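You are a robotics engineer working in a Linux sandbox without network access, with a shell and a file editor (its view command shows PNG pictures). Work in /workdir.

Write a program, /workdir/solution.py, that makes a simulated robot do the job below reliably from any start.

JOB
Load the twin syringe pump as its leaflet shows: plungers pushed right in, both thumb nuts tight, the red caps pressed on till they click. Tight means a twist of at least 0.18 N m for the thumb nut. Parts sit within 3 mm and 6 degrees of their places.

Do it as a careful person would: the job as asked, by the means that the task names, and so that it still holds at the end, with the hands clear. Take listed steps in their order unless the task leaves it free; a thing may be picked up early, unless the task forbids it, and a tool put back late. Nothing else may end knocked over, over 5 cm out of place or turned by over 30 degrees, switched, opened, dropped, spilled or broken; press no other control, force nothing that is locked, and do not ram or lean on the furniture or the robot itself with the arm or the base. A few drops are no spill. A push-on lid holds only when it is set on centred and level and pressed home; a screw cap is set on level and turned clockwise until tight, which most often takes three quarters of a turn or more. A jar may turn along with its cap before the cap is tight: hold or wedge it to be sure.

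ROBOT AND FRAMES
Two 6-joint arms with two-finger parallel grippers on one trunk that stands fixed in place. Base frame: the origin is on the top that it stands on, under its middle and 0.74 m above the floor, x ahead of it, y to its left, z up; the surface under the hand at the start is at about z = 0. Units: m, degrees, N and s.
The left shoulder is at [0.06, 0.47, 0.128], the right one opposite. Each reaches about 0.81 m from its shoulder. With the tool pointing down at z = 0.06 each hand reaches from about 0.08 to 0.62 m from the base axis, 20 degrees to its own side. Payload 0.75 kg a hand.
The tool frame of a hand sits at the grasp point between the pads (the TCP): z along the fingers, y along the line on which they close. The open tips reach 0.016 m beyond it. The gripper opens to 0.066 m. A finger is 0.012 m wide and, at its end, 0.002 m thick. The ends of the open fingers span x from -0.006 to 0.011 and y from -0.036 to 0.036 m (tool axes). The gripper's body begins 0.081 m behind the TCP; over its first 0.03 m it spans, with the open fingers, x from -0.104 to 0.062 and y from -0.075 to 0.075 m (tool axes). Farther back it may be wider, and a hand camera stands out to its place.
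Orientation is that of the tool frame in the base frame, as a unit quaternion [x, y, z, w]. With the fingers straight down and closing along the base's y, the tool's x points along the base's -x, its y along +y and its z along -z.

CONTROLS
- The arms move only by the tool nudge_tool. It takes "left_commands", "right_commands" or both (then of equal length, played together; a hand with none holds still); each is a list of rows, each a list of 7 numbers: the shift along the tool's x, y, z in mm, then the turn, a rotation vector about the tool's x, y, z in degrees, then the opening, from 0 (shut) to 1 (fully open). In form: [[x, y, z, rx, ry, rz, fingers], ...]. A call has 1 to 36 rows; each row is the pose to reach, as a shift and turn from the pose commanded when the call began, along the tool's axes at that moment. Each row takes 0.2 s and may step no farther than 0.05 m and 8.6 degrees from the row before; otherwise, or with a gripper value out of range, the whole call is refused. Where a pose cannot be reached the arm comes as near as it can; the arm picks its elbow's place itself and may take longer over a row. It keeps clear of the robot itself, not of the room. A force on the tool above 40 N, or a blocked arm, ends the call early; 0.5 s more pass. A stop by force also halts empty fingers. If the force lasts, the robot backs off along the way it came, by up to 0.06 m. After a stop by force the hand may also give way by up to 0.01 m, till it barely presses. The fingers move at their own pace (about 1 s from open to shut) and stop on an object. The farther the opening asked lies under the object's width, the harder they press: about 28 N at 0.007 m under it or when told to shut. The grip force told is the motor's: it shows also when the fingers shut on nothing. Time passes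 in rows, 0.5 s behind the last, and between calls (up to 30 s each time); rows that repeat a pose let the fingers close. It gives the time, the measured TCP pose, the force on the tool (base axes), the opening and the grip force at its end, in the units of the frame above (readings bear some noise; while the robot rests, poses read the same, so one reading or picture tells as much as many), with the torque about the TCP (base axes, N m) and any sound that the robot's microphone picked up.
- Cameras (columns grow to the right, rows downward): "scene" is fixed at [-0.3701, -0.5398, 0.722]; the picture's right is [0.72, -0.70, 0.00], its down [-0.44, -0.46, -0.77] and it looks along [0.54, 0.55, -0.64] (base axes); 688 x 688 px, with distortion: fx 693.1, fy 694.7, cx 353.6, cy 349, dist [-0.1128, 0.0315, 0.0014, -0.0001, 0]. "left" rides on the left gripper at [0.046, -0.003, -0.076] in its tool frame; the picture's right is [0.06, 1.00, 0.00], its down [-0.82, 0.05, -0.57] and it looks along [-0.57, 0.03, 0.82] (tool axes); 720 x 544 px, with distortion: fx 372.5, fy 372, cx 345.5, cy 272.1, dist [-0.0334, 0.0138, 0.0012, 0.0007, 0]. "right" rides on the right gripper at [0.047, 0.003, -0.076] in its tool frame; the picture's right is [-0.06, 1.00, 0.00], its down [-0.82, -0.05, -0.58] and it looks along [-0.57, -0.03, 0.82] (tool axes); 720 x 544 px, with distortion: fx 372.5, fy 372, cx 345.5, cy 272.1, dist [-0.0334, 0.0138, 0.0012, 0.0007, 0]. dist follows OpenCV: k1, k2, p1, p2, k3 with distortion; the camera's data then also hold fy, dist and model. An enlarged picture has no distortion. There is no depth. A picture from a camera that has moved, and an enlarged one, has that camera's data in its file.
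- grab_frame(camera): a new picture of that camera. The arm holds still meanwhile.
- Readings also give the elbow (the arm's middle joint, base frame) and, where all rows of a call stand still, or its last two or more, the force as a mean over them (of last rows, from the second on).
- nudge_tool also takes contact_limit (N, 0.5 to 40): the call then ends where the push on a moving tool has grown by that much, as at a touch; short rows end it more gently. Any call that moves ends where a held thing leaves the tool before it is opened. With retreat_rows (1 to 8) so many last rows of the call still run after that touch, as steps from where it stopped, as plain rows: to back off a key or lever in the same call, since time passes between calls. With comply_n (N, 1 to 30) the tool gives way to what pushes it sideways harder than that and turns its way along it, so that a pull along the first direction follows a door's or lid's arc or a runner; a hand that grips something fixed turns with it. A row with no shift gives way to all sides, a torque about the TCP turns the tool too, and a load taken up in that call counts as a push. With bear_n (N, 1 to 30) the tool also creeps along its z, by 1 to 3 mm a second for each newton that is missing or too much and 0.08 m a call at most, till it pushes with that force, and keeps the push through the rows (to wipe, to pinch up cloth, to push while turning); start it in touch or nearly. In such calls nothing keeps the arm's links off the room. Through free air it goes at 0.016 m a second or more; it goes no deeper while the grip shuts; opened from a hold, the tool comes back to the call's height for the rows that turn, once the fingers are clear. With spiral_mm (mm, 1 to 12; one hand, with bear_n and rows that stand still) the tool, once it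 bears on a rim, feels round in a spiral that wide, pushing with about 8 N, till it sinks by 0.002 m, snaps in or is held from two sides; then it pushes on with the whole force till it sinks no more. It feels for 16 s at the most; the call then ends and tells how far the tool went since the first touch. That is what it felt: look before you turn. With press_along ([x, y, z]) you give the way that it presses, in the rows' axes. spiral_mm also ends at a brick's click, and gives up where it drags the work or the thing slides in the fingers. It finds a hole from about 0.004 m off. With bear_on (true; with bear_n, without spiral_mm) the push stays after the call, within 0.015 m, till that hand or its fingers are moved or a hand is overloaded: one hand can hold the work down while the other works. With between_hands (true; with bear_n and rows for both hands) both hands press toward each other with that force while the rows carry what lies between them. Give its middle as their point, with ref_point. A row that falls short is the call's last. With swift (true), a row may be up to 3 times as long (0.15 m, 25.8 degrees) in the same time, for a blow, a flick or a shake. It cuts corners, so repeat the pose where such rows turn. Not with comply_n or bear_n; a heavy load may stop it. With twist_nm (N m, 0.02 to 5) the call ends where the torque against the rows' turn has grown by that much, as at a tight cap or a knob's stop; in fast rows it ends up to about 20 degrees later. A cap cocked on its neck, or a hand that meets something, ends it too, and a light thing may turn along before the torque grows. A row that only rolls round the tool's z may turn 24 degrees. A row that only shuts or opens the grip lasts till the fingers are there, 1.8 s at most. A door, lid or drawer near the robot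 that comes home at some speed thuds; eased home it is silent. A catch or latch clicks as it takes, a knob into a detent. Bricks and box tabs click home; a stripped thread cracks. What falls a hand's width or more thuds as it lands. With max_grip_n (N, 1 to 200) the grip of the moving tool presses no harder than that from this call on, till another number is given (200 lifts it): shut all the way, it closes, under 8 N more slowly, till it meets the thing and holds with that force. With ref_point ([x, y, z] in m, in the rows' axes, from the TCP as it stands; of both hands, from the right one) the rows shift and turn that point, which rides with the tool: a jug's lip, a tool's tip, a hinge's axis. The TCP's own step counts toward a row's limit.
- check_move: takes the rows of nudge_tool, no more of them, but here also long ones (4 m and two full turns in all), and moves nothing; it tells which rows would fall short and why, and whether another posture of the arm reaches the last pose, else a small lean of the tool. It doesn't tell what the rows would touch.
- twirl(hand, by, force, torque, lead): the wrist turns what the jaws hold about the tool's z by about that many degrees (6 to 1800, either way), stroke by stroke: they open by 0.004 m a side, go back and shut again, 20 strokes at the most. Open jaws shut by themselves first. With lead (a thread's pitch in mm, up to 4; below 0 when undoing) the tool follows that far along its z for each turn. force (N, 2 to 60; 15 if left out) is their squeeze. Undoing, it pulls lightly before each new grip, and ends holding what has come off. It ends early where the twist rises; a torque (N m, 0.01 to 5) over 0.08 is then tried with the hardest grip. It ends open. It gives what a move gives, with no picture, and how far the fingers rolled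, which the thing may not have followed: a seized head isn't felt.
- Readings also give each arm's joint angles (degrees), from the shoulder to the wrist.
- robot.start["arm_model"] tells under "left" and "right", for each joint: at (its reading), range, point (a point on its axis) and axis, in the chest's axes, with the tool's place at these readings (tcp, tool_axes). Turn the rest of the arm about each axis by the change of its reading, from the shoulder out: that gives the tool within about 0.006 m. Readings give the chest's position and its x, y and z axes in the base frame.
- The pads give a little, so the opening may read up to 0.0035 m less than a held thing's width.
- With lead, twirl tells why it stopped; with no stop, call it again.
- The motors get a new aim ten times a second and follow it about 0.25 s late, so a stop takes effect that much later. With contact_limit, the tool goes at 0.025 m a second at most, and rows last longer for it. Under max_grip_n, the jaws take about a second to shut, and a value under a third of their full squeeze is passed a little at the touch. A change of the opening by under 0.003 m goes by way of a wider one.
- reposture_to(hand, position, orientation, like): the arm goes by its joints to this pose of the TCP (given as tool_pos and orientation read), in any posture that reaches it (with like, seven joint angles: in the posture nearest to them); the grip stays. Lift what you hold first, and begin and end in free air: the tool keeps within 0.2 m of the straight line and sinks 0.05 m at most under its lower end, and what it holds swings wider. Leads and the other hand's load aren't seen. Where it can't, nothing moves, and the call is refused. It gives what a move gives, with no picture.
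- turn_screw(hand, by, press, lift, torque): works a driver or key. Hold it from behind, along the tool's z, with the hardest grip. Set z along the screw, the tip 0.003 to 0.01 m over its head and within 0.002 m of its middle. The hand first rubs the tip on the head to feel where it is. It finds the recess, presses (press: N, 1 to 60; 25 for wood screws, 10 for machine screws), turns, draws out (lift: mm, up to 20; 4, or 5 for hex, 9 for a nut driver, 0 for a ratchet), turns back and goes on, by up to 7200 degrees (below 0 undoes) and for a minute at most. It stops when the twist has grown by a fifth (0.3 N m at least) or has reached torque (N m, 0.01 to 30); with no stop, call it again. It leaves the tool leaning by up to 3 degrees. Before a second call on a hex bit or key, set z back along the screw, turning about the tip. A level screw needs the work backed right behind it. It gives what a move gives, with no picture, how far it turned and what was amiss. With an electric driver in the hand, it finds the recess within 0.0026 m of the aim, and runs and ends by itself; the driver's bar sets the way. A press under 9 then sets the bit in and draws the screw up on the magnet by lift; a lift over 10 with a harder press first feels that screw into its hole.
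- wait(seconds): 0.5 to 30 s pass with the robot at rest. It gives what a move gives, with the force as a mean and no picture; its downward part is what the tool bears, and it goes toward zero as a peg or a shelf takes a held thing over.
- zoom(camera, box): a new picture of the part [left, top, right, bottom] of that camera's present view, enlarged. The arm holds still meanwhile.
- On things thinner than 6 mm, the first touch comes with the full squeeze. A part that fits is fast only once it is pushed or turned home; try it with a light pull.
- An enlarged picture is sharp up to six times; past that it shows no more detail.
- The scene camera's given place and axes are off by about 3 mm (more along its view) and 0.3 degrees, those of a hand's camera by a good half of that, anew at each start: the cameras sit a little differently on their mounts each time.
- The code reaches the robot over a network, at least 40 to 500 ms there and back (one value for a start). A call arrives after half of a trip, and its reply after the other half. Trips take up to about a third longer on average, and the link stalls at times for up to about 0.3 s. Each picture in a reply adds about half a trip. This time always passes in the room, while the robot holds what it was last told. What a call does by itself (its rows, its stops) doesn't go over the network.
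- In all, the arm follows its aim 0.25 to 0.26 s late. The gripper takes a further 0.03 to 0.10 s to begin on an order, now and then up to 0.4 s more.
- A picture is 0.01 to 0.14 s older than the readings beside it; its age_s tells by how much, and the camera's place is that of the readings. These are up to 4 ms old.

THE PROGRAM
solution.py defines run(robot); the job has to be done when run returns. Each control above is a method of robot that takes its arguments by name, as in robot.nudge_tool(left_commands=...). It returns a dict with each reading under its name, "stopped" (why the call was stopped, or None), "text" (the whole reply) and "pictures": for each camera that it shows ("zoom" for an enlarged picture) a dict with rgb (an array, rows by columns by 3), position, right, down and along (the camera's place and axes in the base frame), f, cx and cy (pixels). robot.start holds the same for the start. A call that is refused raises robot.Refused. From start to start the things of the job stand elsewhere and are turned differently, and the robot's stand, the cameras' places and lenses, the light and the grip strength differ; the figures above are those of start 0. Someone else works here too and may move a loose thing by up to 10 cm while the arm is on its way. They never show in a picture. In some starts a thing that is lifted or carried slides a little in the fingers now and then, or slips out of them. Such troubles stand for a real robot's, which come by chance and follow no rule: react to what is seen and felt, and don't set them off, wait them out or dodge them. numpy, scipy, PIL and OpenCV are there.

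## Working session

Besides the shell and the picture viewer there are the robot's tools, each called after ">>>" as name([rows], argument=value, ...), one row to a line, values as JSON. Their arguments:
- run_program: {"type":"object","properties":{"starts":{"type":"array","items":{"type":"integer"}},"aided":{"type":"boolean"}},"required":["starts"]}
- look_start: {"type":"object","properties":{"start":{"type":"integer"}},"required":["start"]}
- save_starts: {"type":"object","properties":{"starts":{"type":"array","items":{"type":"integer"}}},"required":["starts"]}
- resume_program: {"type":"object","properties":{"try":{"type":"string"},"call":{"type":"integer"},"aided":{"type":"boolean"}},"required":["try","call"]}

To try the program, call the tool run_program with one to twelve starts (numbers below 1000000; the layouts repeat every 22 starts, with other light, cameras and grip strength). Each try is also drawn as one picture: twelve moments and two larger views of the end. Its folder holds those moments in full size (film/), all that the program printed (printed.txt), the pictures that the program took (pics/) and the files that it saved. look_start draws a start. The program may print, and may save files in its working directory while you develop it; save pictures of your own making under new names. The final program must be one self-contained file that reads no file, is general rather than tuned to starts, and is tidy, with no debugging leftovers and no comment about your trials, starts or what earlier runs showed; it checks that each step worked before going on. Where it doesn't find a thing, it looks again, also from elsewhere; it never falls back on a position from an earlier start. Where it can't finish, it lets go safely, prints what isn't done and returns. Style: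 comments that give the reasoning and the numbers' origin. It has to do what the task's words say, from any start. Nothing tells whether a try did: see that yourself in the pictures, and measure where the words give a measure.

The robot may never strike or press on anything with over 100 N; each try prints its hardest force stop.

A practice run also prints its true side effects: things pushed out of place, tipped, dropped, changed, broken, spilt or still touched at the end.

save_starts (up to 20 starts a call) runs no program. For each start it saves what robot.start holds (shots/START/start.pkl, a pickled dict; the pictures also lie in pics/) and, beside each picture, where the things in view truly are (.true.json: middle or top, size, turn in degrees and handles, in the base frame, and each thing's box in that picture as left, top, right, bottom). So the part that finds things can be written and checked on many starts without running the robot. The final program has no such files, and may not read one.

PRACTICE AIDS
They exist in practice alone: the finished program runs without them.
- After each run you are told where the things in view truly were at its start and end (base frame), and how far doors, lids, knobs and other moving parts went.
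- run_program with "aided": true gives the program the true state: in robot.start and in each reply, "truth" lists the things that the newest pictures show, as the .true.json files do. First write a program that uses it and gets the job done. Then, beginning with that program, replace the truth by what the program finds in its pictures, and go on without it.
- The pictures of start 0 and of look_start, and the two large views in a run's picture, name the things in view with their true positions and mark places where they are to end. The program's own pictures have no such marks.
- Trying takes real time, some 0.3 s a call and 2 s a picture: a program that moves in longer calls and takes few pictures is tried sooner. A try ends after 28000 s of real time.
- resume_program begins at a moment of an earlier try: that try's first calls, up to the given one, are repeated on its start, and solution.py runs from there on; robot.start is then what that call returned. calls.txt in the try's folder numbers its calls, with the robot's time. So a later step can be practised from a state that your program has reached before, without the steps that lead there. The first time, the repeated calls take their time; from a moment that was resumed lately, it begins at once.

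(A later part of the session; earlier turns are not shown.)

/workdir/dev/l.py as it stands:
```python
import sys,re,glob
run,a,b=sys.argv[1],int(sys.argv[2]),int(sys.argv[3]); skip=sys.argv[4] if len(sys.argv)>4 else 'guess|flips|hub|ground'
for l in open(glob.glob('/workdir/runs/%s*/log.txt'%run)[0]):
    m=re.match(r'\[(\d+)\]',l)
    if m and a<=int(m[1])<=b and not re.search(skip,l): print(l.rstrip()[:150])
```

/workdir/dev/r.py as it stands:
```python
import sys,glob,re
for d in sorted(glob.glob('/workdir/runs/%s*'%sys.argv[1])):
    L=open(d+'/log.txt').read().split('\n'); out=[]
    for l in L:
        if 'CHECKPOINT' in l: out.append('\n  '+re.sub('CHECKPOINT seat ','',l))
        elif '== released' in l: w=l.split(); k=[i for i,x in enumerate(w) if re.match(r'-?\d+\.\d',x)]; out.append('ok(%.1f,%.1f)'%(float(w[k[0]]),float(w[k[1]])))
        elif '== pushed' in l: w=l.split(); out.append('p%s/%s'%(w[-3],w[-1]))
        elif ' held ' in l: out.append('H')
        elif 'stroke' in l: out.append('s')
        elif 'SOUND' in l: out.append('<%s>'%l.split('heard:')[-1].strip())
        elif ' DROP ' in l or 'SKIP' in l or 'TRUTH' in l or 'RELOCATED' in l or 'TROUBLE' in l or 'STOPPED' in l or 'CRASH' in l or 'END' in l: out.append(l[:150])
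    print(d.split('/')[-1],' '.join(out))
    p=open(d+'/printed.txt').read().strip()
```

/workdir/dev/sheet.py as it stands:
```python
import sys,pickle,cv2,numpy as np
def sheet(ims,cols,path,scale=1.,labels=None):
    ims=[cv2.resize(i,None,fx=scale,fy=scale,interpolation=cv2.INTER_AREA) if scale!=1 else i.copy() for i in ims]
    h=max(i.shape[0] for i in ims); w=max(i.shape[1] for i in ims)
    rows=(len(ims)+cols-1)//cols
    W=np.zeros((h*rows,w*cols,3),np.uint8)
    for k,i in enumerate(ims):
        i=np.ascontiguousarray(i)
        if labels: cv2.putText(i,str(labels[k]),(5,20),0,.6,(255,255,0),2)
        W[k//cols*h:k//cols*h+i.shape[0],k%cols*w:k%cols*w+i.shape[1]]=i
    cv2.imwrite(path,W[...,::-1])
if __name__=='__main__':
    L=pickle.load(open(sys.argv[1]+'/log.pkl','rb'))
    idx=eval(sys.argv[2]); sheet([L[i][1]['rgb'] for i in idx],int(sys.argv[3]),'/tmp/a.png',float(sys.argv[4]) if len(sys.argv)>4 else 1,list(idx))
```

```bash
cd /workdir; python dev/r.py 048 | cut -c1-230
```

```text
048_start100 
  [28] 0 barrel H p3.2/5.9 p2.4/6.6 [84] TROUBLE the barrel sits in the hand so that it cannot go to its place  
  [84] 0 barrel H p0.4/1.1 ok(0.5,0.7) 
  [138] 1 barrel H p1.0/1.2 ok(0.4,1.0) 
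  [173] 2 clamp bar H H p0.5/0.3 ok(0.9,0.2) 
  [246] 3 thumb nut H H p-1.3/0.5 s s s s s s s s ok(-6.2,0.2) 
  [428] 4 plunger H p29.7/0.8 p-1.7/2.8 ok(-1.4,2.5) 
  [480] 5 plunger H p29.1/0.5 p-1.3/2.4 ok(-1.1,2.2) 
  [527] 6 yoke H p1.3/1.5 ok(0.5,1.0) 
  [566] 7 thumb nut H p-0.2/0.2 s s s s s s s s s ok(-5.1,0.7) 
  [734] 8 cap H H <snap> ok(0.6,1.2) 
  [793] 9 cap H H <snap> ok(0.3,1.2) [850] END
048_start101 
  [21] 0 barrel H p-0.2/0.8 ok(0.2,0.5) 
  [55] 1 barrel H p0.1/0.6 ok(0.7,0.2) 
  [94] 2 clamp bar H H p0.2/0.8 ok(1.2,0.7) 
  [158] 3 thumb nut H H p-2.0/0.8 s s s s s s s s ok(-6.6,0.3) 
  [367] 4 plunger H p27.5/0.8 p0.3/1.1 ok(0.6,1.1) 
  [416] 5 plunger H p28.6/0.8 p-0.2/1.9 ok(0.1,1.4) 
  [470] 6 yoke [475] TROUBLE the picture does not show the yoke as expected  
  [475] 6 yoke H H p0.4/0.2 ok(0.2,0.3) 
  [594] 7 thumb nut H p-0.3/0.2 s s s s s s s s ok(-5.5,0.3) 
  [773] 8 cap H H <snap> ok(-0.8,1.7) 
  [835] 9 cap H H <snap> ok(-0.9,1.4) [900] END
048_start102 
  [31] 0 barrel H p-0.1/0.9 ok(0.4,0.3) 
  [78] 1 barrel H p0.1/0.4 ok(0.7,0.0) 
  [114] 2 clamp bar H H p0.4/0.1 ok(0.6,0.3) 
  [188] 3 thumb nut [192] TROUBLE the picture does not show the thumb nut as expected  
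  [192] 3 thumb nut H H p-1.4/0.4 s s s s s s s s ok(-6.4,0.4) 
  [416] 4 plunger H p29.1/0.5 p-0.2/1.4 ok(0.1,1.5) 
  [476] 5 plunger H p27.5/1.3 p0.1/1.1 ok(0.3,1.2) 
  [528] 6 yoke H H p4.5/0.8 p1.1/1.1 ok(0.3,0.9) 
  [600] 7 thumb nut [603] TROUBLE the picture does not show the thumb nut as expected  
  [603] 7 thumb nut H H p-0.4/0.3 s s s s s s s s ok(-5.5,0.6) 
  [822] 8 cap H H <snap> ok(-1.0,1.6) 
  [873] 9 cap H H <snap> ok(-1.2,1.5) [931] END
048_start103 
  [27] 0 barrel H p-0.5/0.8 ok(-1.3,0.9) 
  [57] 1 barrel [64] TROUBLE the left arm was stopped on its way: out of reach, approached as far as the arm can: row 3 (row 3: the arm would meet the robot's body; s 
  [64] 1 barrel [84] TROUBLE the right arm was stopped on its way: out of reach, approached as far as the arm can: row 3 (row 3: the arm would meet the robot's body;  
  [84] 1 barrel H p0.4/0.5 ok(-0.3,0.3) 
  [151] 2 clamp bar H p-0.1/0.8 ok(0.9,0.5) 
  [203] 3 thumb nut H H p-1.4/0.4 s s s s s s s s ok(-6.6,0.5) 
  [423] 4 plunger H p27.8/1.1 p-0.3/0.5 ok(0.0,2.3) 
  [489] 5 plunger H p26.3/1.6 p-0.1/0.7 ok(0.4,1.0) 
  [547] 6 yoke H H p1.2/0.2 ok(-0.1,0.5) 
  [628] 7 thumb nut H H p-0.6/0.8 s s s s s s s s ok(-5.9,0.1) 
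  [827] 8 cap H <snap> ok(-1.2,2.3) 
  [859] 9 cap H <snap> ok(-1.2,1.3) [900] END
048_start104 
  [53] 0 barrel H p-0.0/0.6 ok(0.4,0.1) 
  [95] 1 barrel H p0.2/0.6 ok(0.5,0.2) 
  [133] 2 clamp bar H H p0.4/0.7 ok(1.0,0.5) 
  [204] 3 thumb nut H H p-1.5/0.4 s s s s s s s s s ok(-6.1,0.5) 
  [402] 4 plunger H p26.7/1.0 p-0.4/0.4 ok(-0.0,0.4) 
  [453] 5 plunger H p28.2/0.8 p-0.3/1.5 ok(0.1,1.2) 
  [504] 6 yoke H p1.4/0.9 ok(0.4,1.0) 
  [545] 7 thumb nut H p-0.2/0.1 s s s s s s s s ok(-5.5,0.4) 
  [722] 8 cap H H <snap> ok(-0.8,1.8) 
  [779] 9 cap H H <snap> ok(-1.2,1.8) [838] END
048_start105 
  [37] 0 barrel H p-0.3/0.9 ok(-0.3,0.7) 
  [84] 1 barrel H p-0.1/0.7 ok(-0.4,0.6) 
  [134] 2 clamp bar H H p0.2/0.2 ok(0.9,0.3) 
  [207] 3 thumb nut H H [271] TROUBLE the thumb nut is the other way round than it seemed  
  [271] 3 thumb nut [274] TROUBLE the picture does not show the thumb nut as expected  
  [274] 3 thumb nut [285] TROUBLE the picture does not show the thumb nut as expected  
  [285] 3 thumb nut [290] TROUBLE the picture does not show the thumb nut as expected  
  [290] 3 thumb nut [293] TROUBLE the picture does not show the thumb nut as expected  
  [293] 3 thumb nut [296] TROUBLE the picture does not show the thumb nut as expected  
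  [296] 3 thumb nut H H p-1.2/0.3 s s s s s s s s s ok(-6.5,0.1) 
  [544] 4 plunger H p30.6/1.0 p0.5/1.4 ok(0.6,1.2) 
  [593] 5 plunger H p27.1/1.3 p0.2/1.0 ok(1.6,1.2) 
  [642] 6 yoke H H p1.6/0.6 ok(0.4,0.4) 
  [706] 7 thumb nut H [734] TROUBLE there is no free way for the left arm  
  [734] 7 thumb nut [757] TROUBLE there is no free way for the left arm  
  [757] 7 thumb nut [775] TROUBLE the picture does not show the thumb nut as expected  
  [775] 7 thumb nut H H H p-0.3/0.8 s s s s s s s s s ok(-5.7,0.2) 
  [1036] 8 cap H H <snap> ok(-1.1,1.5) 
  [1097] 9 cap H H <snap> ok(-1.4,1.5) [1156] END
048_start106 
  [27] 0 barrel H p-0.2/0.7 ok(-0.0,0.4) 
  [73] 1 barrel H p-0.3/0.8 ok(0.2,0.4) 
  [117] 2 clamp bar H H p0.2/0.6 ok(1.0,0.5) 
  [180] 3 thumb nut H H p-0.9/0.1 s s s s s s s s s ok(-6.1,0.3) 
  [391] 4 plunger H p28.8/0.5 p0.0/1.1 ok(0.1,0.9) 
  [442] 5 plunger H p27.5/0.8 p0.2/0.7 ok(0.4,0.6) 
  [489] 6 yoke [492] TROUBLE the picture does not show the yoke as expected  
  [492] 6 yoke H p1.7/0.6 ok(0.3,0.7) 
  [541] 7 thumb nut H p-0.6/0.5 s s s s s s s s ok(-5.6,0.4) 
  [705] 8 cap H H <snap> ok(-0.8,1.2) 
  [760] 9 cap H H <snap> ok(-1.0,1.1) [823] END
048_start107 
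  [37] 0 barrel H p-0.2/0.8 ok(-0.4,0.8) 
  [72] 1 barrel H p-0.3/0.3 ok(0.6,0.4) 
  [114] 2 clamp bar H H p0.3/0.9 ok(1.1,0.7) 
  [184] 3 thumb nut H H p-2.0/0.8 s s s s s s s s ok(-6.8,0.2) 
  [399] 4 plunger H p28.4/0.5 p-0.7/2.9 ok(-0.3,2.2) 
  [454] 5 plunger H p29.1/1.6 p-1.6/3.1 ok(-1.0,2.3) 
  [505] 6 yoke H p0.9/0.9 ok(0.1,0.6) 
  [542] 7 thumb nut H p-0.8/0.4 s s s s s s s s s ok(-5.6,0.3) 
  [719] 8 cap H H <snap> ok(-0.6,1.8) 
  [783] 9 cap H H <snap> ok(-0.4,1.9) [846] END
048_start108 
  [27] 0 barrel H p1.2/0.2 ok(-1.0,0.3) 
  [64] 1 barrel H p-0.5/0.8 ok(-1.0,0.8) 
  [97] 2 clamp bar H H p21.5/6.5 p22.9/6.5 p0.4/0.6 ok(1.6,0.5) 
  [183] 3 thumb nut H H p-1.5/0.4 s s s s s s s s s ok(-6.6,0.4) 
  [411] 4 plunger H p26.8/1.2 p-0.3/0.8 ok(0.1,1.8) 
  [476] 5 plunger H p27.6/0.4 p0.6/0.5 ok(0.9,2.2) 
  [544] 6 yoke H H p1.0/0.2 ok(0.4,0.6) 
  [615] 7 thumb nut H H p-0.8/0.7 s s s s s s s s ok(-5.7,0.3) 
  [796] 8 cap H <snap> ok(-0.4,1.9) 
  [819] 9 cap H <snap> ok(-1.6,1.9) [849] END
048_start109 
  [31] 0 barrel H p0.0/0.8 ok(0.1,0.5) 
  [70] 1 barrel H p0.1/0.6 ok(-0.1,0.6) 
  [111] 2 clamp bar H H p0.2/0.4 ok(0.7,0.6) 
  [182] 3 thumb nut H H p-1.1/0.2 s s s s s s s s ok(-6.1,0.4) 
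  [375] 4 plunger H p27.8/0.9 p0.4/0.2 ok(0.8,0.1) 
  [425] 5 plunger H p28.3/0.2 p0.3/0.8 ok(0.5,1.0) 
  [473] 6 yoke H p5.5/1.0 p1.2/1.4 ok(0.5,0.3) 
  [522] 7 thumb nut H p-0.5/0.3 s s s s s s s s ok(-5.5,0.6) 
  [690] 8 cap H [723] TROUBLE the picture does not show the cap as expected  
  [723] 8 cap [733] TROUBLE no hand can take the cap as it lies  
  [733] 8 cap H H <snap> ok(0.3,2.5) 
  [816] 9 cap H H <snap> ok(-1.1,1.1) [878] END
048_start83 
  [30] 0 barrel H p-0.2/0.7 ok(-0.2,0.4) 
  [81] 1 barrel H p0.3/0.6 ok(0.7,0.2) 
  [124] 2 clamp bar H H p0.1/0.7 ok(0.8,0.3) 
  [194] 3 thumb nut H H p-2.0/0.7 s s s s s s s s ok(-6.9,0.4) 
  [399] 4 plunger H p28.9/0.8 p-0.2/0.9 ok(0.5,1.2) 
  [448] 5 plunger H p29.0/0.3 p-0.1/2.1 ok(0.1,1.5) 
  [493] 6 yoke H H p1.3/1.0 ok(0.4,1.1) 
  [571] 7 thumb nut H p-0.5/0.4 s s s s s s s s ok(-5.6,0.5) 
  [749] 8 cap H H <snap> ok(-1.4,1.8) 
  [809] 9 cap H H <snap> ok(-1.2,1.7) [870] END
048_start99 
  [24] 0 barrel H p0.0/0.6 ok(0.5,0.3) 
  [64] 1 barrel H p0.1/0.4 ok(0.5,0.1) 
  [110] 2 clamp bar H H p0.0/0.8 ok(0.8,0.5) 
  [181] 3 thumb nut H H p-1.8/0.6 s s s s s s s s ok(-6.9,0.5) 
  [397] 4 plunger H p29.4/0.6 p-0.2/1.2 ok(-0.1,1.3) 
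  [452] 5 plunger H p28.0/0.8 p-0.3/1.8 ok(-0.1,1.7) 
  [500] 6 yoke H p0.4/0.3 ok(0.1,0.7) 
  [538] 7 thumb nut H p1.0/0.3 s s s s s s s s ok(-5.7,0.4) 
  [705] 8 cap H H <snap> ok(-0.8,1.7) 
  [768] 9 cap H H <snap> ok(-1.1,3.1) [835] END
```

```bash
cd /workdir && grep -nE "TROUBLE|CHECKPOINT|plan |released" runs/048_start105/log.txt | cut -c1-170
```

```text
156:[37] CHECKPOINT seat 0 barrel
157:[37] plan barrel cost 0.6 left grip 17 gape 17 False
185:[84]   == released barrel -0.2565619750712761 0.6755170797097757 []
186:[84] CHECKPOINT seat 1 barrel
187:[84] plan barrel cost 0.5 left grip 17 gape 17 False
219:[134]   == released barrel -0.40620422841058934 0.633134314059255 []
220:[134] CHECKPOINT seat 2 clamp bar
221:[134] plan clamp bar cost 15.5 right grip 103 gape 6 [ 105.7 -114.3   24.1    0.    -0.     1. ]
238:[166] plan clamp bar cost 0.8 left grip 17 gape 17 False
268:[207]   == released clamp bar 0.9117236058873781 0.3453651266476087 []
269:[207] CHECKPOINT seat 3 thumb nut
270:[207] plan thumb nut cost 3.3 right grip 0 gape 17 [280. -20.   0.   0.   0.   1.]
293:[234] plan thumb nut cost 0.1 left grip 0 gape 17 False
324:[271] TROUBLE the thumb nut is the other way round than it seemed 
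325:[271] CHECKPOINT seat 3 thumb nut
328:[274] TROUBLE the picture does not show the thumb nut as expected 
329:[274] CHECKPOINT seat 3 thumb nut
337:[285] TROUBLE the picture does not show the thumb nut as expected 
338:[285] CHECKPOINT seat 3 thumb nut
343:[290] TROUBLE the picture does not show the thumb nut as expected 
344:[290] CHECKPOINT seat 3 thumb nut
347:[293] TROUBLE the picture does not show the thumb nut as expected 
348:[293] CHECKPOINT seat 3 thumb nut
351:[296] TROUBLE the picture does not show the thumb nut as expected 
352:[296] CHECKPOINT seat 3 thumb nut
386:[318] plan thumb nut cost 3.4 right grip 0 gape 17 [280. -20.   0.   0.   0.   1.]
409:[346] plan thumb nut cost 0.0 left grip 0 gape 17 False
465:[544]   == released thumb nut -6.473436400556401 0.12162774916946124 []
466:[544] CHECKPOINT seat 4 plunger
467:[544] plan plunger cost 1.5 right grip 2 gape 17 False
509:[593]   == released plunger 0.5765186291013663 1.1971991927651289 []
510:[593] CHECKPOINT seat 5 plunger
511:[593] plan plunger cost 2.0 right grip 2 gape 17 False
551:[642]   == released plunger 1.6228075353012517 1.154292523858225 []
552:[642] CHECKPOINT seat 6 yoke
553:[642] plan yoke cost 8.6 right grip 177 gape 6 [ 114.5 -113.4   24.1   -0.    -0.     1. ]
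575:[667] plan yoke cost 1.2 right grip 6 gape 17 False
616:[706]   == released yoke 0.4030554154790499 0.3542812799606494 []
617:[706] CHECKPOINT seat 7 thumb nut
618:[706] plan thumb nut cost 18.7 left grip 16 gape 6 [400. 300.   0.   0.   0.   1.]
627:[734] TROUBLE there is no free way for the left arm 
628:[734] CHECKPOINT seat 7 thumb nut
659:[756] plan thumb nut cost 19.3 left grip 16 gape 6 [400. 300.   0.   0.   0.   1.]
660:[757] TROUBLE there is no free way for the left arm 
661:[757] CHECKPOINT seat 7 thumb nut
686:[767] plan thumb nut cost 20.2 left grip 25 gape 6 [340. 400.   0.   0.   0.   1.]
691:[775] TROUBLE the picture does not show the thumb nut as expected 
692:[775] CHECKPOINT seat 7 thumb nut
717:[784] plan thumb nut cost 24.4 left grip 8 gape 6 [194.3 397.5   9.2   0.    0.7   0.7]
760:[821] plan thumb nut cost 7.2 left grip 27 gape 6 [340. 400.   0.   0.   0.   1.]
783:[850] plan thumb nut cost 0.4 left grip 0 gape 17 False
841:[1036]   == released thumb nut -5.7237672773410235 0.19591925726507545 []
842:[1036] CHECKPOINT seat 8 cap
843:[1036] plan cap cost 4.3 right grip 5 gape 17 [295. -51.   6.   0.   0.   1.]
860:[1060] plan cap cost 0.7 left grip 16 gape 17 False
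881:[1097]   == released cap -1.1297795318040045 1.4967528499738643 ['snap']
882:[1097] CHECKPOINT seat 9 cap
883:[1097] plan cap cost 4.4 right grip 5 gape 17 [295. -51.   6.   0.   0.   1.]
899:[1121] plan cap cost 0.5 left grip 17 gape 17 False
920:[1154]   == released cap -1.4093974178736208 1.5095229868407993 ['snap']
```

```bash
cd /workdir && python dev/l.py 048_start105 234 320 "push left" | cut -c1-190
```

```text
[234]    hub 0.94 0.03
[234]    ground thumb nut [0.3 0.2] 0.2 doubt 0 up [-0.1 -0.  57.3]
[234] look right pump 0.97/28 board 0.89/46 thumb 0.77/59 cam [-0.2  0.4  0.4  0.1  0.  -0. ] 0.1s
[234] plan thumb nut cost 0.1 left grip 0 gape 17 False
[239]    hub 0.96 0.03
[239]    ground thumb nut [0. 0.] 0.2 doubt 0 up [-0.  -0.  57.3]
[239] look left pump 0.98/23 board 0.48/87 thumb 0.80/54 | pump 0.98/23 thumb 0.80/54 cam [-0.2  0.5  0.2 -0.1  0.1 -0.1] 0.4s
[242]    hub 0.93 0.05
[242]    ground thumb nut [-0. -0.] 0.3 doubt 0 up [ 0.   0.  57.3]
[242] look left pump 0.98/38 board 0.38/51 thumb 0.82/64 | pump 0.98/38 thumb 0.82/63 cam [ 0.   0.4 -0.1 -0.   0.1  0. ] 0.4s
[248]    hub 0.90 0.07
[248]    ground thumb nut [-0.2  0. ] -0.2 doubt 0 up [ 0.2 -0.1 57.3]
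[248] look left pump 0.97/23 board 0.52/32 thumb 0.72/77 cam [-0.3 -0.1  0.2  0.2  0.2  0.5] 0.4s
[251]    hub 0.90 0.07
[251] look left pump 0.98/27 board 0.50/72 thumb 0.80/53 cam [ 0.2  1.1 -2.   0.1 -0.  -0.1] 0.4s
[251] held [ 0.8  0.  19.1] 0.0245 27.4
[253]    hub 0.90 0.10
[253] look left pump 0.91/169 board 0.86/63 thumb 0.83/25 cam [-0.2 -0.1  0.1 -0.2 -0.1 -0.1] 0.1s
[253] align [ 2.5 -0.1 -3.7] [-0.1 -1.3 -0. ]
[255]    hub 0.89 0.09
[255] look left pump 0.86/170 board 0.87/67 thumb 0.82/26 cam [ 0.5  0.1  0.   0.   0.  -0. ] 0.1s
[255] align [-1.8 -1.8  0.1] [-0.1  0.8  0.2]
[261]    hub 0.89 0.09
[261] look left pump 0.90/172 board 0.88/66 thumb 0.84/30 cam [-0.2 -0.1 -0.1  0.  -0.  -0. ] 0.1s
[261] align [-0.1  0.3  0.1] [-0.   0.5  0.2]
[269] look left pump 0.91/171 board 0.90/64 thumb 0.48/27 | pump 0.91/169 board 0.90/65 cam [-0.1 -0.1 -0.2 -0.   0.   0. ] 0.6s
[270]    hub 0.78 0.61
[270] look left pump 0.91/163 board 0.91/64 thumb 0.58/21 cam [-0.  0. -0. -0.  0.  0.] 0.6s
[271] TROUBLE the thumb nut is the other way round than it seemed
[271] CHECKPOINT seat 3 thumb nut
[273] look left pump 0.84/232 thumb 0.48/59 | pump 0.84/232 cam [-0.6  0.1  1.  -0.1 -0.2  0. ] 0.4s
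[274] look left pump 0.84/229 thumb 0.48/56 | pump 0.84/230 cam [ 0. -0. -0. -0.  0.  0.] 0.5s
[274] TROUBLE the picture does not show the thumb nut as expected
[274] CHECKPOINT seat 3 thumb nut
[276] look left pump 0.84/229 thumb 0.49/66 | pump 0.84/228 cam [ 0.   0.3  0.  -0.   0.   0. ] 0.4s
[277]    hub -0.57 0.41
[277] look left pump 0.84/227 thumb 0.50/55 cam [ 0.  -0.1  0.   0.  -0.  -0. ] 0.4s
[280] look left pump 0.95/94 thumb 0.38/54 | pump 0.95/93 cam [-0.8  0.3 -1.6 -0.  -0.3 -0.2] 0.3s
[281] look left pump 0.95/94 thumb 0.50/53 cam [-0.  -0.1 -0.1  0.   0.  -0. ] 0.3s
[284] look left pump 0.83/242 thumb 0.35/53 | pump 0.83/244 cam [-0.4 -0.   1.   0.  -0.1  0. ] 0.3s
[285] look left pump 0.82/238 thumb 0.48/40 | pump 0.83/240 cam [ 0. -0. -0.  0.  0.  0.] 0.3s
[285] TROUBLE the picture does not show the thumb nut as expected
[285] CHECKPOINT seat 3 thumb nut
[287]    hub -0.56 0.60
[287] look left pump 0.82/239 thumb 0.54/56 cam [-0.  -0.1 -0.   0.   0.   0. ] 0.3s
[289] look left pump 0.85/229 thumb 0.50/54 | pump 0.85/228 cam [-0.4 -0.1 -0.1 -0.1 -0.  -0. ] 0.3s
[290] look left pump 0.85/227 thumb 0.49/55 | pump 0.85/227 cam [ 0.  -0.1 -0.   0.   0.   0. ] 0.3s
[290] TROUBLE the picture does not show the thumb nut as expected
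[290] CHECKPOINT seat 3 thumb nut
[292] look left pump 0.85/228 thumb 0.44/48 | pump 0.85/228 cam [ 0.   0.1  0.4 -0.  -0.   0. ] 0.5s
[293] look left pump 0.85/228 thumb 0.47/62 | pump 0.85/229 cam [-0. -0. -0.  0. -0. -0.] 0.4s
[293] TROUBLE the picture does not show the thumb nut as expected
[293] CHECKPOINT seat 3 thumb nut
[295] look left pump 0.85/228 thumb 0.49/55 | pump 0.85/228 cam [ 0.  -0.2 -0.   0.  -0.   0. ] 0.3s
[296] look left pump 0.85/229 thumb 0.49/62 | pump 0.85/229 cam [-0. -0. -0. -0. -0. -0.] 0.4s
[296] TROUBLE the picture does not show the thumb nut as expected
[296] CHECKPOINT seat 3 thumb nut
[298]    hub -0.56 0.46
[298] look left pump 0.85/232 thumb 0.51/57 cam [-0.   0.1 -0.1 -0.   0.1 -0. ] 0.4s
[312] look scene pump 0.82/127 board 0.75/140 cam [ 0.  -0.  -0.3 -0.   0.   0. ] 0.1s
[315] look left pump 0.88/183 board 0.84/175 cam [ 0.2  0.6 -0.5  0.1 -0.1 -0.2] 0.1s
[315]    guess thumb nut colour 0.87 support 0.68/17 [100.6 118.8  13. ] -83 up [ 0.  57.3  0. ]
[315]    guess thumb nut colour 0.80 support 0.53/16 [ 99.3 118.3  13. ] 76 up [ 0.  57.3  0. ]
[315]    guess thumb nut colour 0.80 support 0.22/20 [36.3 50.7 33. ] 16 up [ 0.   0.  57.3]
[315]    guess thumb nut colour 0.79 support 0.22/19 [31.7 49.4 33. ] -60 up [ 0.   0.  57.3]
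[315]    guess thumb nut colour 0.78 support 0.39/22 [ 99.1 117.6   7. ] 42 up [ 0.   0.  57.3]
[315]    guess thumb nut colour 0.75 support 0.25/20 [18.7 57.3 33. ] 131 up [ 0.   0.  57.3]
[315]    guess thumb nut colour 0.75 support 0.16/18 [33.  43.7 23. ] 4 up [-27.7 -32.1  38.5]
[315]    guess thumb nut colour 0.74 support 0.19/19 [31.5 48.9 32.4] -52 up [ 20.9 -38.6  36.8]
[315]    guess thumb nut colour 0.54 support 0.59/19 [101.6 118.8  14.7] -86 up [ 0.  52.9 21.9]
[315]    guess thumb nut colour 0.52 support 0.56/20 [102.7 118.6  14.7] -87 up [  0.   52.9 -21.9]
[315]    guess thumb nut colour 0.52 support 0.40/19 [100.6 119.3  14.7] 58 up [ 0.  52.9 21.9]
[315]    guess thumb nut colour 0.51 support 0.29/21 [ 97.9 118.4  14.7] 128 up [ 0.  52.9 21.9]
[315]    guess thumb nut colour 0.50 support 0.47/20 [ 99.3 120.   14.7] 69 up [  0.   52.9 -21.9]
[315]    guess thumb nut colour 0.49 support 0.42/25 [103.9 114.9  11.4] -174 up [  0.   21.9 -52.9]
[315]    guess thumb nut colour 0.49 support 0.20/19 [35.7 48.2 33.2] -81 up [  0.   52.9 -21.9]
[315]    guess thumb nut colour 0.49 support 0.33/22 [103.8 118.5  14.1] -126 up [  0.   40.5 -40.5]
[315]    guess thumb nut colour 0.49 support 0.43/24 [ 96.2 116.5  11.4] 26 up [  0.   21.9 -52.9]
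[315]    guess thumb nut colour 0.48 support 0.18/18 [33.5 49.9 34.3] 15 up [ 0.  21.9 52.9]
[315]    guess thumb nut colour 0.87 support 0.46/20 [ 99.6 117.6  14.4] -177 up [-52.3  -1.1 -23.5]
[315]    guess thumb nut colour 0.87 support 0.39/23 [180.7 134.  114.1] 0 up [-0.1 -0.  57.3]
[315]    ground thumb nut [ 0.  -0.9] 1.1 doubt 0 up [-0.1 57.3  0.1]
[318] look left pump 0.91/240 board 0.55/80 cam [ 0.3 -0.7  0.4 -0.2 -0.   0.1] 0.4s
[318]    ground thumb nut [ 0.  -0.1] 0.5 doubt 0 up [-0.1 57.3  0. ]
[318] look left thumb 0.75/21 cam [-0.  0.  0.  0.  0.  0.] 0.1s
[318] plan thumb nut cost 3.4 right grip 0 gape 17 [280. -20.   0.   0.   0.   1.]
```

```bash
cd /workdir && ls runs/048_start105/v | tr '\n' ' ' | grep -o "02[3-9][0-9].jpg" | tr '\n' ' '; cat dev/m.py
```

```text
0234.jpg 0239.jpg 0242.jpg 0248.jpg 0251.jpg 0253.jpg 0255.jpg 0261.jpg 0269.jpg 0270.jpg 0273.jpg 0274.jpg 0276.jpg 0277.jpg 0280.jpg 0281.jpg 0284.jpg 0285.jpg 0287.jpg 0289.jpg 0290.jpg 0292.jpg 0293.jpg 0295.jpg 0296.jpg 0298.jpg # m.py cols scale RUN:id RUN:id[r] ...
import sys,glob,cv2,pickle
sys.path.insert(0,'/workdir/dev')
from sheet import sheet
ims=[];ids=[]
for a in sys.argv[3:]:
    r,i=a.split(':'); d=sorted(glob.glob('/workdir/runs/'+r+'*'))[-1]; raw=i.endswith('r'); i=int(i.rstrip('r'))
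    import os
    raw=raw or not os.path.exists(f'{d}/v/{i:04d}.jpg')
    ims.append((cv2.imdecode(pickle.load(open(f'{d}/v/{i:04d}.pkl','rb'))['jpg'],1) if raw else cv2.imread(f'{d}/v/{i:04d}.jpg'))[...,::-1]); ids.append(i)
sheet(ims,int(sys.argv[1]),'/tmp/a.png',float(sys.argv[2]),ids)
```

```bash
cd /workdir && python dev/m.py 3 0.8 048_start105:261r 048_start105:269r 048_start105:270 048_start105:273r 048_start105:280r 048_start105:296 && grep -A14 -E "^--- (262|263|268) " runs/048_start105/replies.txt | grep -E "^---|opening|heard|stop" | head -20
```

```text
--- 262 nudge_tool {}
left_opening: 0.0245
right_opening: 0.0361
--- 263 nudge_tool {}
left_opening: 0.0245
right_opening: 0.0361
--- 268 nudge_tool {}
left_opening: 0.0239
right_opening: 0.0361
```

View /tmp/a.png

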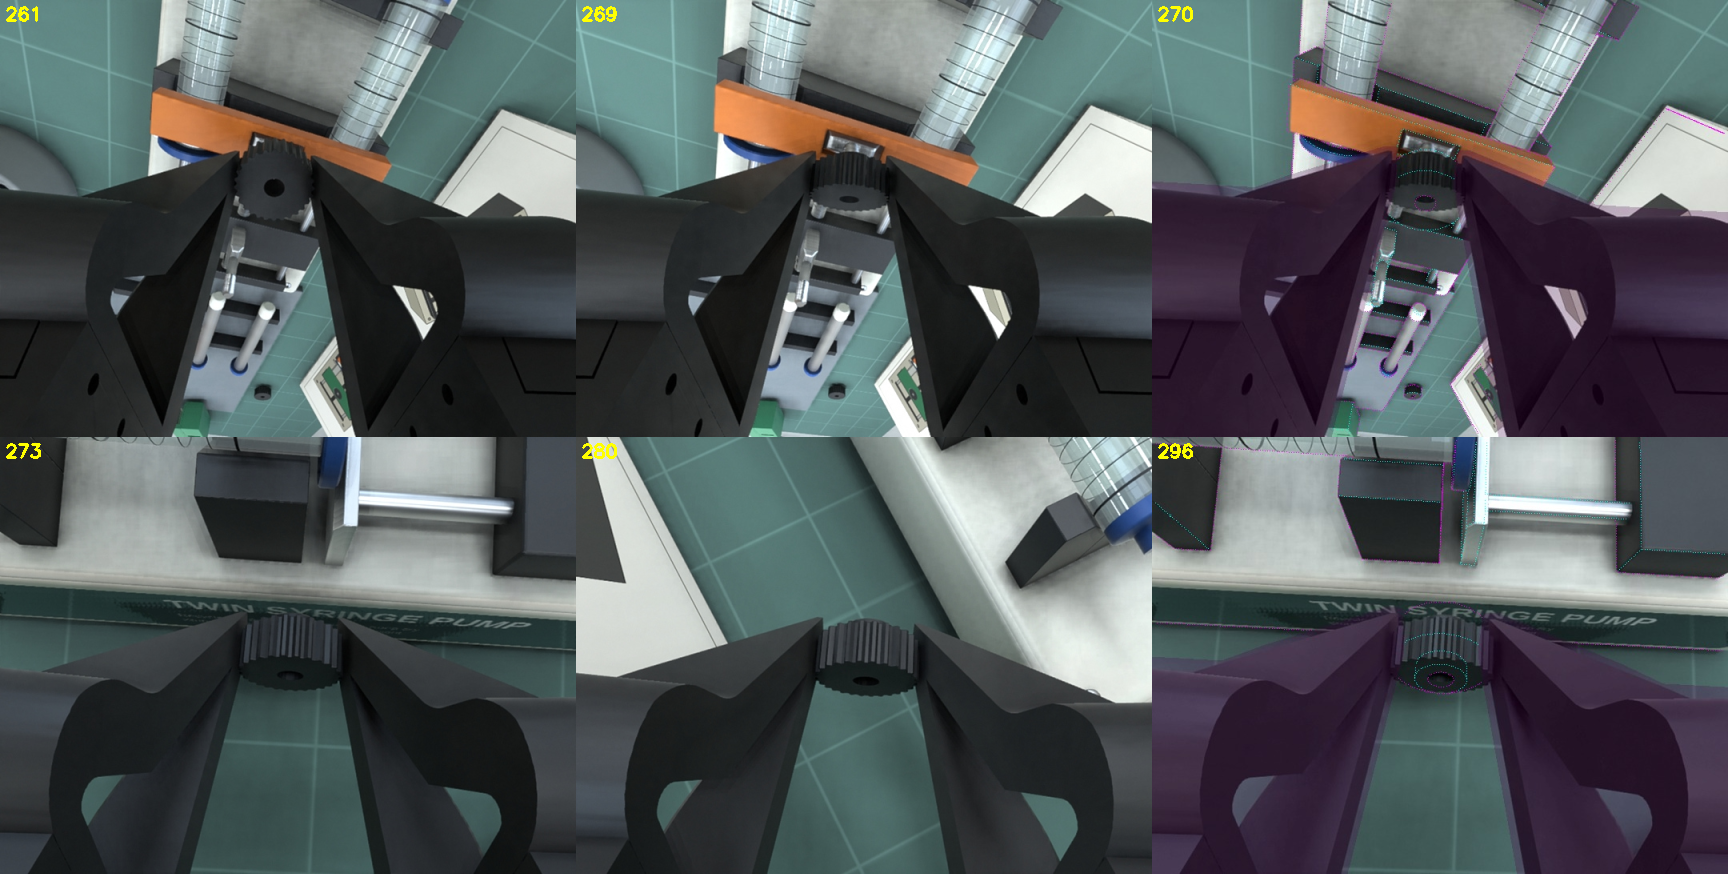

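```bash
cd /workdir && python dev/l.py 048_start105 261 269 "XXX" | cut -c1-190; python dev/l.py 048_start105 706 790 "push left|guess|hub" | cut -c1-190; python dev/m.py 3 0.8 048_start105:318 048_start105:710 048_start105:734 048_start105:756 048_start105:772 048_start105:775 2>&1 | tail -1;  ls runs/048_start105/v | grep -o "07[0-9][0-9].jpg" | tr '\n' ' '
```

```text
[261]    hub 0.89 0.09
[261] look left pump 0.90/172 board 0.88/66 thumb 0.84/30 cam [-0.2 -0.1 -0.1  0.  -0.  -0. ] 0.1s
[261] align [-0.1  0.3  0.1] [-0.   0.5  0.2]
[262]    push left 6.5 borne 0.0 [ 1.6 -0.7  0. ] [-0.4 -0.2 -0.3] F [ 0.5 -3.9  7.6]
[263]    push left 6.5 borne 3.8 [ 1.7 -1.2  0. ] [-0.4 -0.4 -0.3] F [ 1.2 -2.2 13.3]
[264]    push left 5.5 borne 5.8 [ 2.1 -2.6  0. ] [-0.5 -1.1 -0.3] F [-0.9  2.  12.8]
[265]    push left 4.3 borne 8.2 [ 2.4 -3.7  0. ] [-0.4 -1.2 -0.3] F [-1.3 -0.6 14.5]
[266]    push left 2.8 borne 9.0 [ 1.6 -4.7  0. ] [-0.2 -1.3 -0.4] F [-0.2 -1.4 13.3]
[267]    push left 0.3 borne 7.7 [ 1.  -4.6  0. ] [-0.1 -1.4 -0.4] F [-0.8 -3.  12.3]
[269] look left pump 0.91/171 board 0.90/64 thumb 0.48/27 | pump 0.91/169 board 0.90/65 cam [-0.1 -0.1 -0.2 -0.   0.   0. ] 0.6s
[706] look right pump 0.84/173 board 0.72/134 yoke 0.93/98 cam [ 0.  -0.7  0.4 -0.  -0.1 -0.1] 0.1s
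[706]   == released yoke 0.4030554154790499 0.3542812799606494 []
[706] CHECKPOINT seat 7 thumb nut
[706] plan thumb nut cost 18.7 left grip 16 gape 6 [400. 300.   0.   0.   0.   1.]
[712]    ground thumb nut [-0.   0.1] 0.5 doubt 0 up [-0.1 57.3 -0. ]
[712] look left pump 0.87/207 thumb 0.85/41 cam [-0.2  0.1  1.3  0.  -0.3  0.1] 0.1s
[716]    ground thumb nut [-0.   0.1] 0.5 doubt 0 up [-0.2 57.3 -0.1]
[716] look left pump 0.87/188 thumb 0.84/53 cam [ 0.  -0.5  0.1 -0.  -0.1 -0. ] 0.1s
[724]    ground thumb nut [-0.   0.2] 0.6 doubt 0 up [-0.2 57.3 -0.2]
[724] look left pump 0.96/108 thumb 0.79/66 cam [-0.1 -0.2  0.4  0.  -0.1 -0. ] 0.1s
[734] look left pump 0.88/217 thumb 0.80/44 cam [-0.2  0.3  0.  -0.   0.   0. ] 0.1s
[734] held [ 7.8 -0.1 22.7] 0.0236 27.1
[734] TROUBLE there is no free way for the left arm
[734] CHECKPOINT seat 7 thumb nut
[736] look left pump 0.84/252 thumb 0.89/43 cam [ 0.2  0.   0.2  0.1 -0.   0. ] 0.1s
[750] look scene pump 0.81/109 board 0.78/145 cam [ 0.1  0.2 -0.2  0.   0.   0. ] 0.1s
[753] look left pump 0.85/236 board 0.77/129 cam [-0.8 -0.8 -0.1 -0.1  0.1  0.1] 0.1s
[753]    ground thumb nut [-0.1  1.7] 2.1 doubt 0 up [-0.3 57.3 -0.3]
[756] look left pump 0.90/199 board 0.89/84 cam [-0.2 -0.5  0.   0.   0.1 -0. ] 0.1s
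[756]    ground thumb nut [-0.   0.4] 0.3 doubt 0 up [-0.3 57.3 -0.2]
[756] look left thumb 0.79/26 cam [ 0. -0.  0.  0. -0. -0.] 0.1s
[756] plan thumb nut cost 19.3 left grip 16 gape 6 [400. 300.   0.   0.   0.   1.]
[757] TROUBLE there is no free way for the left arm
[757] CHECKPOINT seat 7 thumb nut
[760] look scene pump 0.82/108 board 0.78/145 cam [ 0.1  0.2 -0.2  0.  -0.   0. ] 0.1s
[763] look right pump 0.89/177 cam [-1.  -0.6 -0.6 -0.3 -0.  -0. ] 0.1s
[763]    ground thumb nut [ 0.  -1.1] 0.8 doubt 0 up [-0.4 57.3  0.1]
[767] look left pump 0.89/164 board 0.83/118 cam [ 0.4 -0.6 -0.4  0.1  0.   0. ] 0.1s
[767]    ground thumb nut [-0.   0.3] 0.3 doubt 0 up [-0.4 57.3 -0.1]
[767] look left thumb 0.81/27 cam [ 0. -0.  0. -0. -0. -0.] 0.1s
[767] plan thumb nut cost 20.2 left grip 25 gape 6 [340. 400.   0.   0.   0.   1.]
[770]    ground thumb nut [-0.   0.1] 1.4 doubt 0 up [-0.4 57.3 -0.1]
[770] look left pump 0.78/193 board 0.00/0 thumb 0.53/58 | pump 0.78/193 thumb 0.53/57 cam [ 0.9 -4.1  1.9 -0.6  0.   0.3] 1.3s
[775] look left pump 0.81/138 board 0.00/0 thumb 0.41/75 | pump 0.81/137 thumb 0.42/76 | pump 0.80/140 cam [ 0.5 -0.   1.2 -0.3 -0.1 -0.1] 1.1s
[775] TROUBLE the picture does not show the thumb nut as expected
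[775] CHECKPOINT seat 7 thumb nut
[778] look scene pump 0.82/108 board 0.78/148 cam [ 0.1  0.2 -0.1  0.  -0.   0. ] 0.1s
[781] look left pump 0.90/121 board 0.84/81 cam [ 0.8  0.9 -0.6 -0.1  0.1  0.1] 0.1s
[781]    ground thumb nut [ 0.  -0.1] 1.0 doubt 0 up [-0.  57.3  0. ]
[784] look left pump 0.90/138 board 0.35/8 | pump 0.90/139 cam [ 0.6  0.3  0.8 -0.  -0.   0.1] 0.1s
[784]    ground thumb nut [-0.   0.1] 0.6 doubt 0 up [-0.  57.3 -0.1]
[784] look left thumb 0.81/24 cam [ 0.  -0.   0.1 -0.  -0.  -0. ] 0.1s
[784] plan thumb nut cost 24.4 left grip 8 gape 6 [194.3 397.5   9.2   0.    0.7   0.7]
[788]    ground thumb nut [-0.   0.4] 0.3 doubt 0 up [ 0.  57.3 -0.3]
[788] look left pump 0.88/164 board 0.00/0 thumb 0.87/49 | pump 0.88/165 thumb 0.87/49 cam [ 0.1 -0.7 -0.3  0.2  0.1  0. ] 0.2s
[790]    ground thumb nut [-0.   0.5] 0.3 doubt 0 up [ 0.  57.3 -0.4]
[790] look left pump 0.87/136 board 0.00/0 thumb 0.82/61 | pump 0.87/134 thumb 0.82/61 cam [ 0.4 -0.3  0.3 -0.1 -0.1 -0. ] 0.2s
FileNotFoundError: [Errno 2] No such file or directory: '/workdir/runs/048_start105/v/0710.pkl'
0703.jpg 0706.jpg 0712.jpg 0716.jpg 0724.jpg 0734.jpg 0736.jpg 0750.jpg 0753.jpg 0756.jpg 0760.jpg 0763.jpg 0767.jpg 0770.jpg 0775.jpg 0778.jpg 0781.jpg 0784.jpg 0788.jpg 0790.jpg 0798.jpg 
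```

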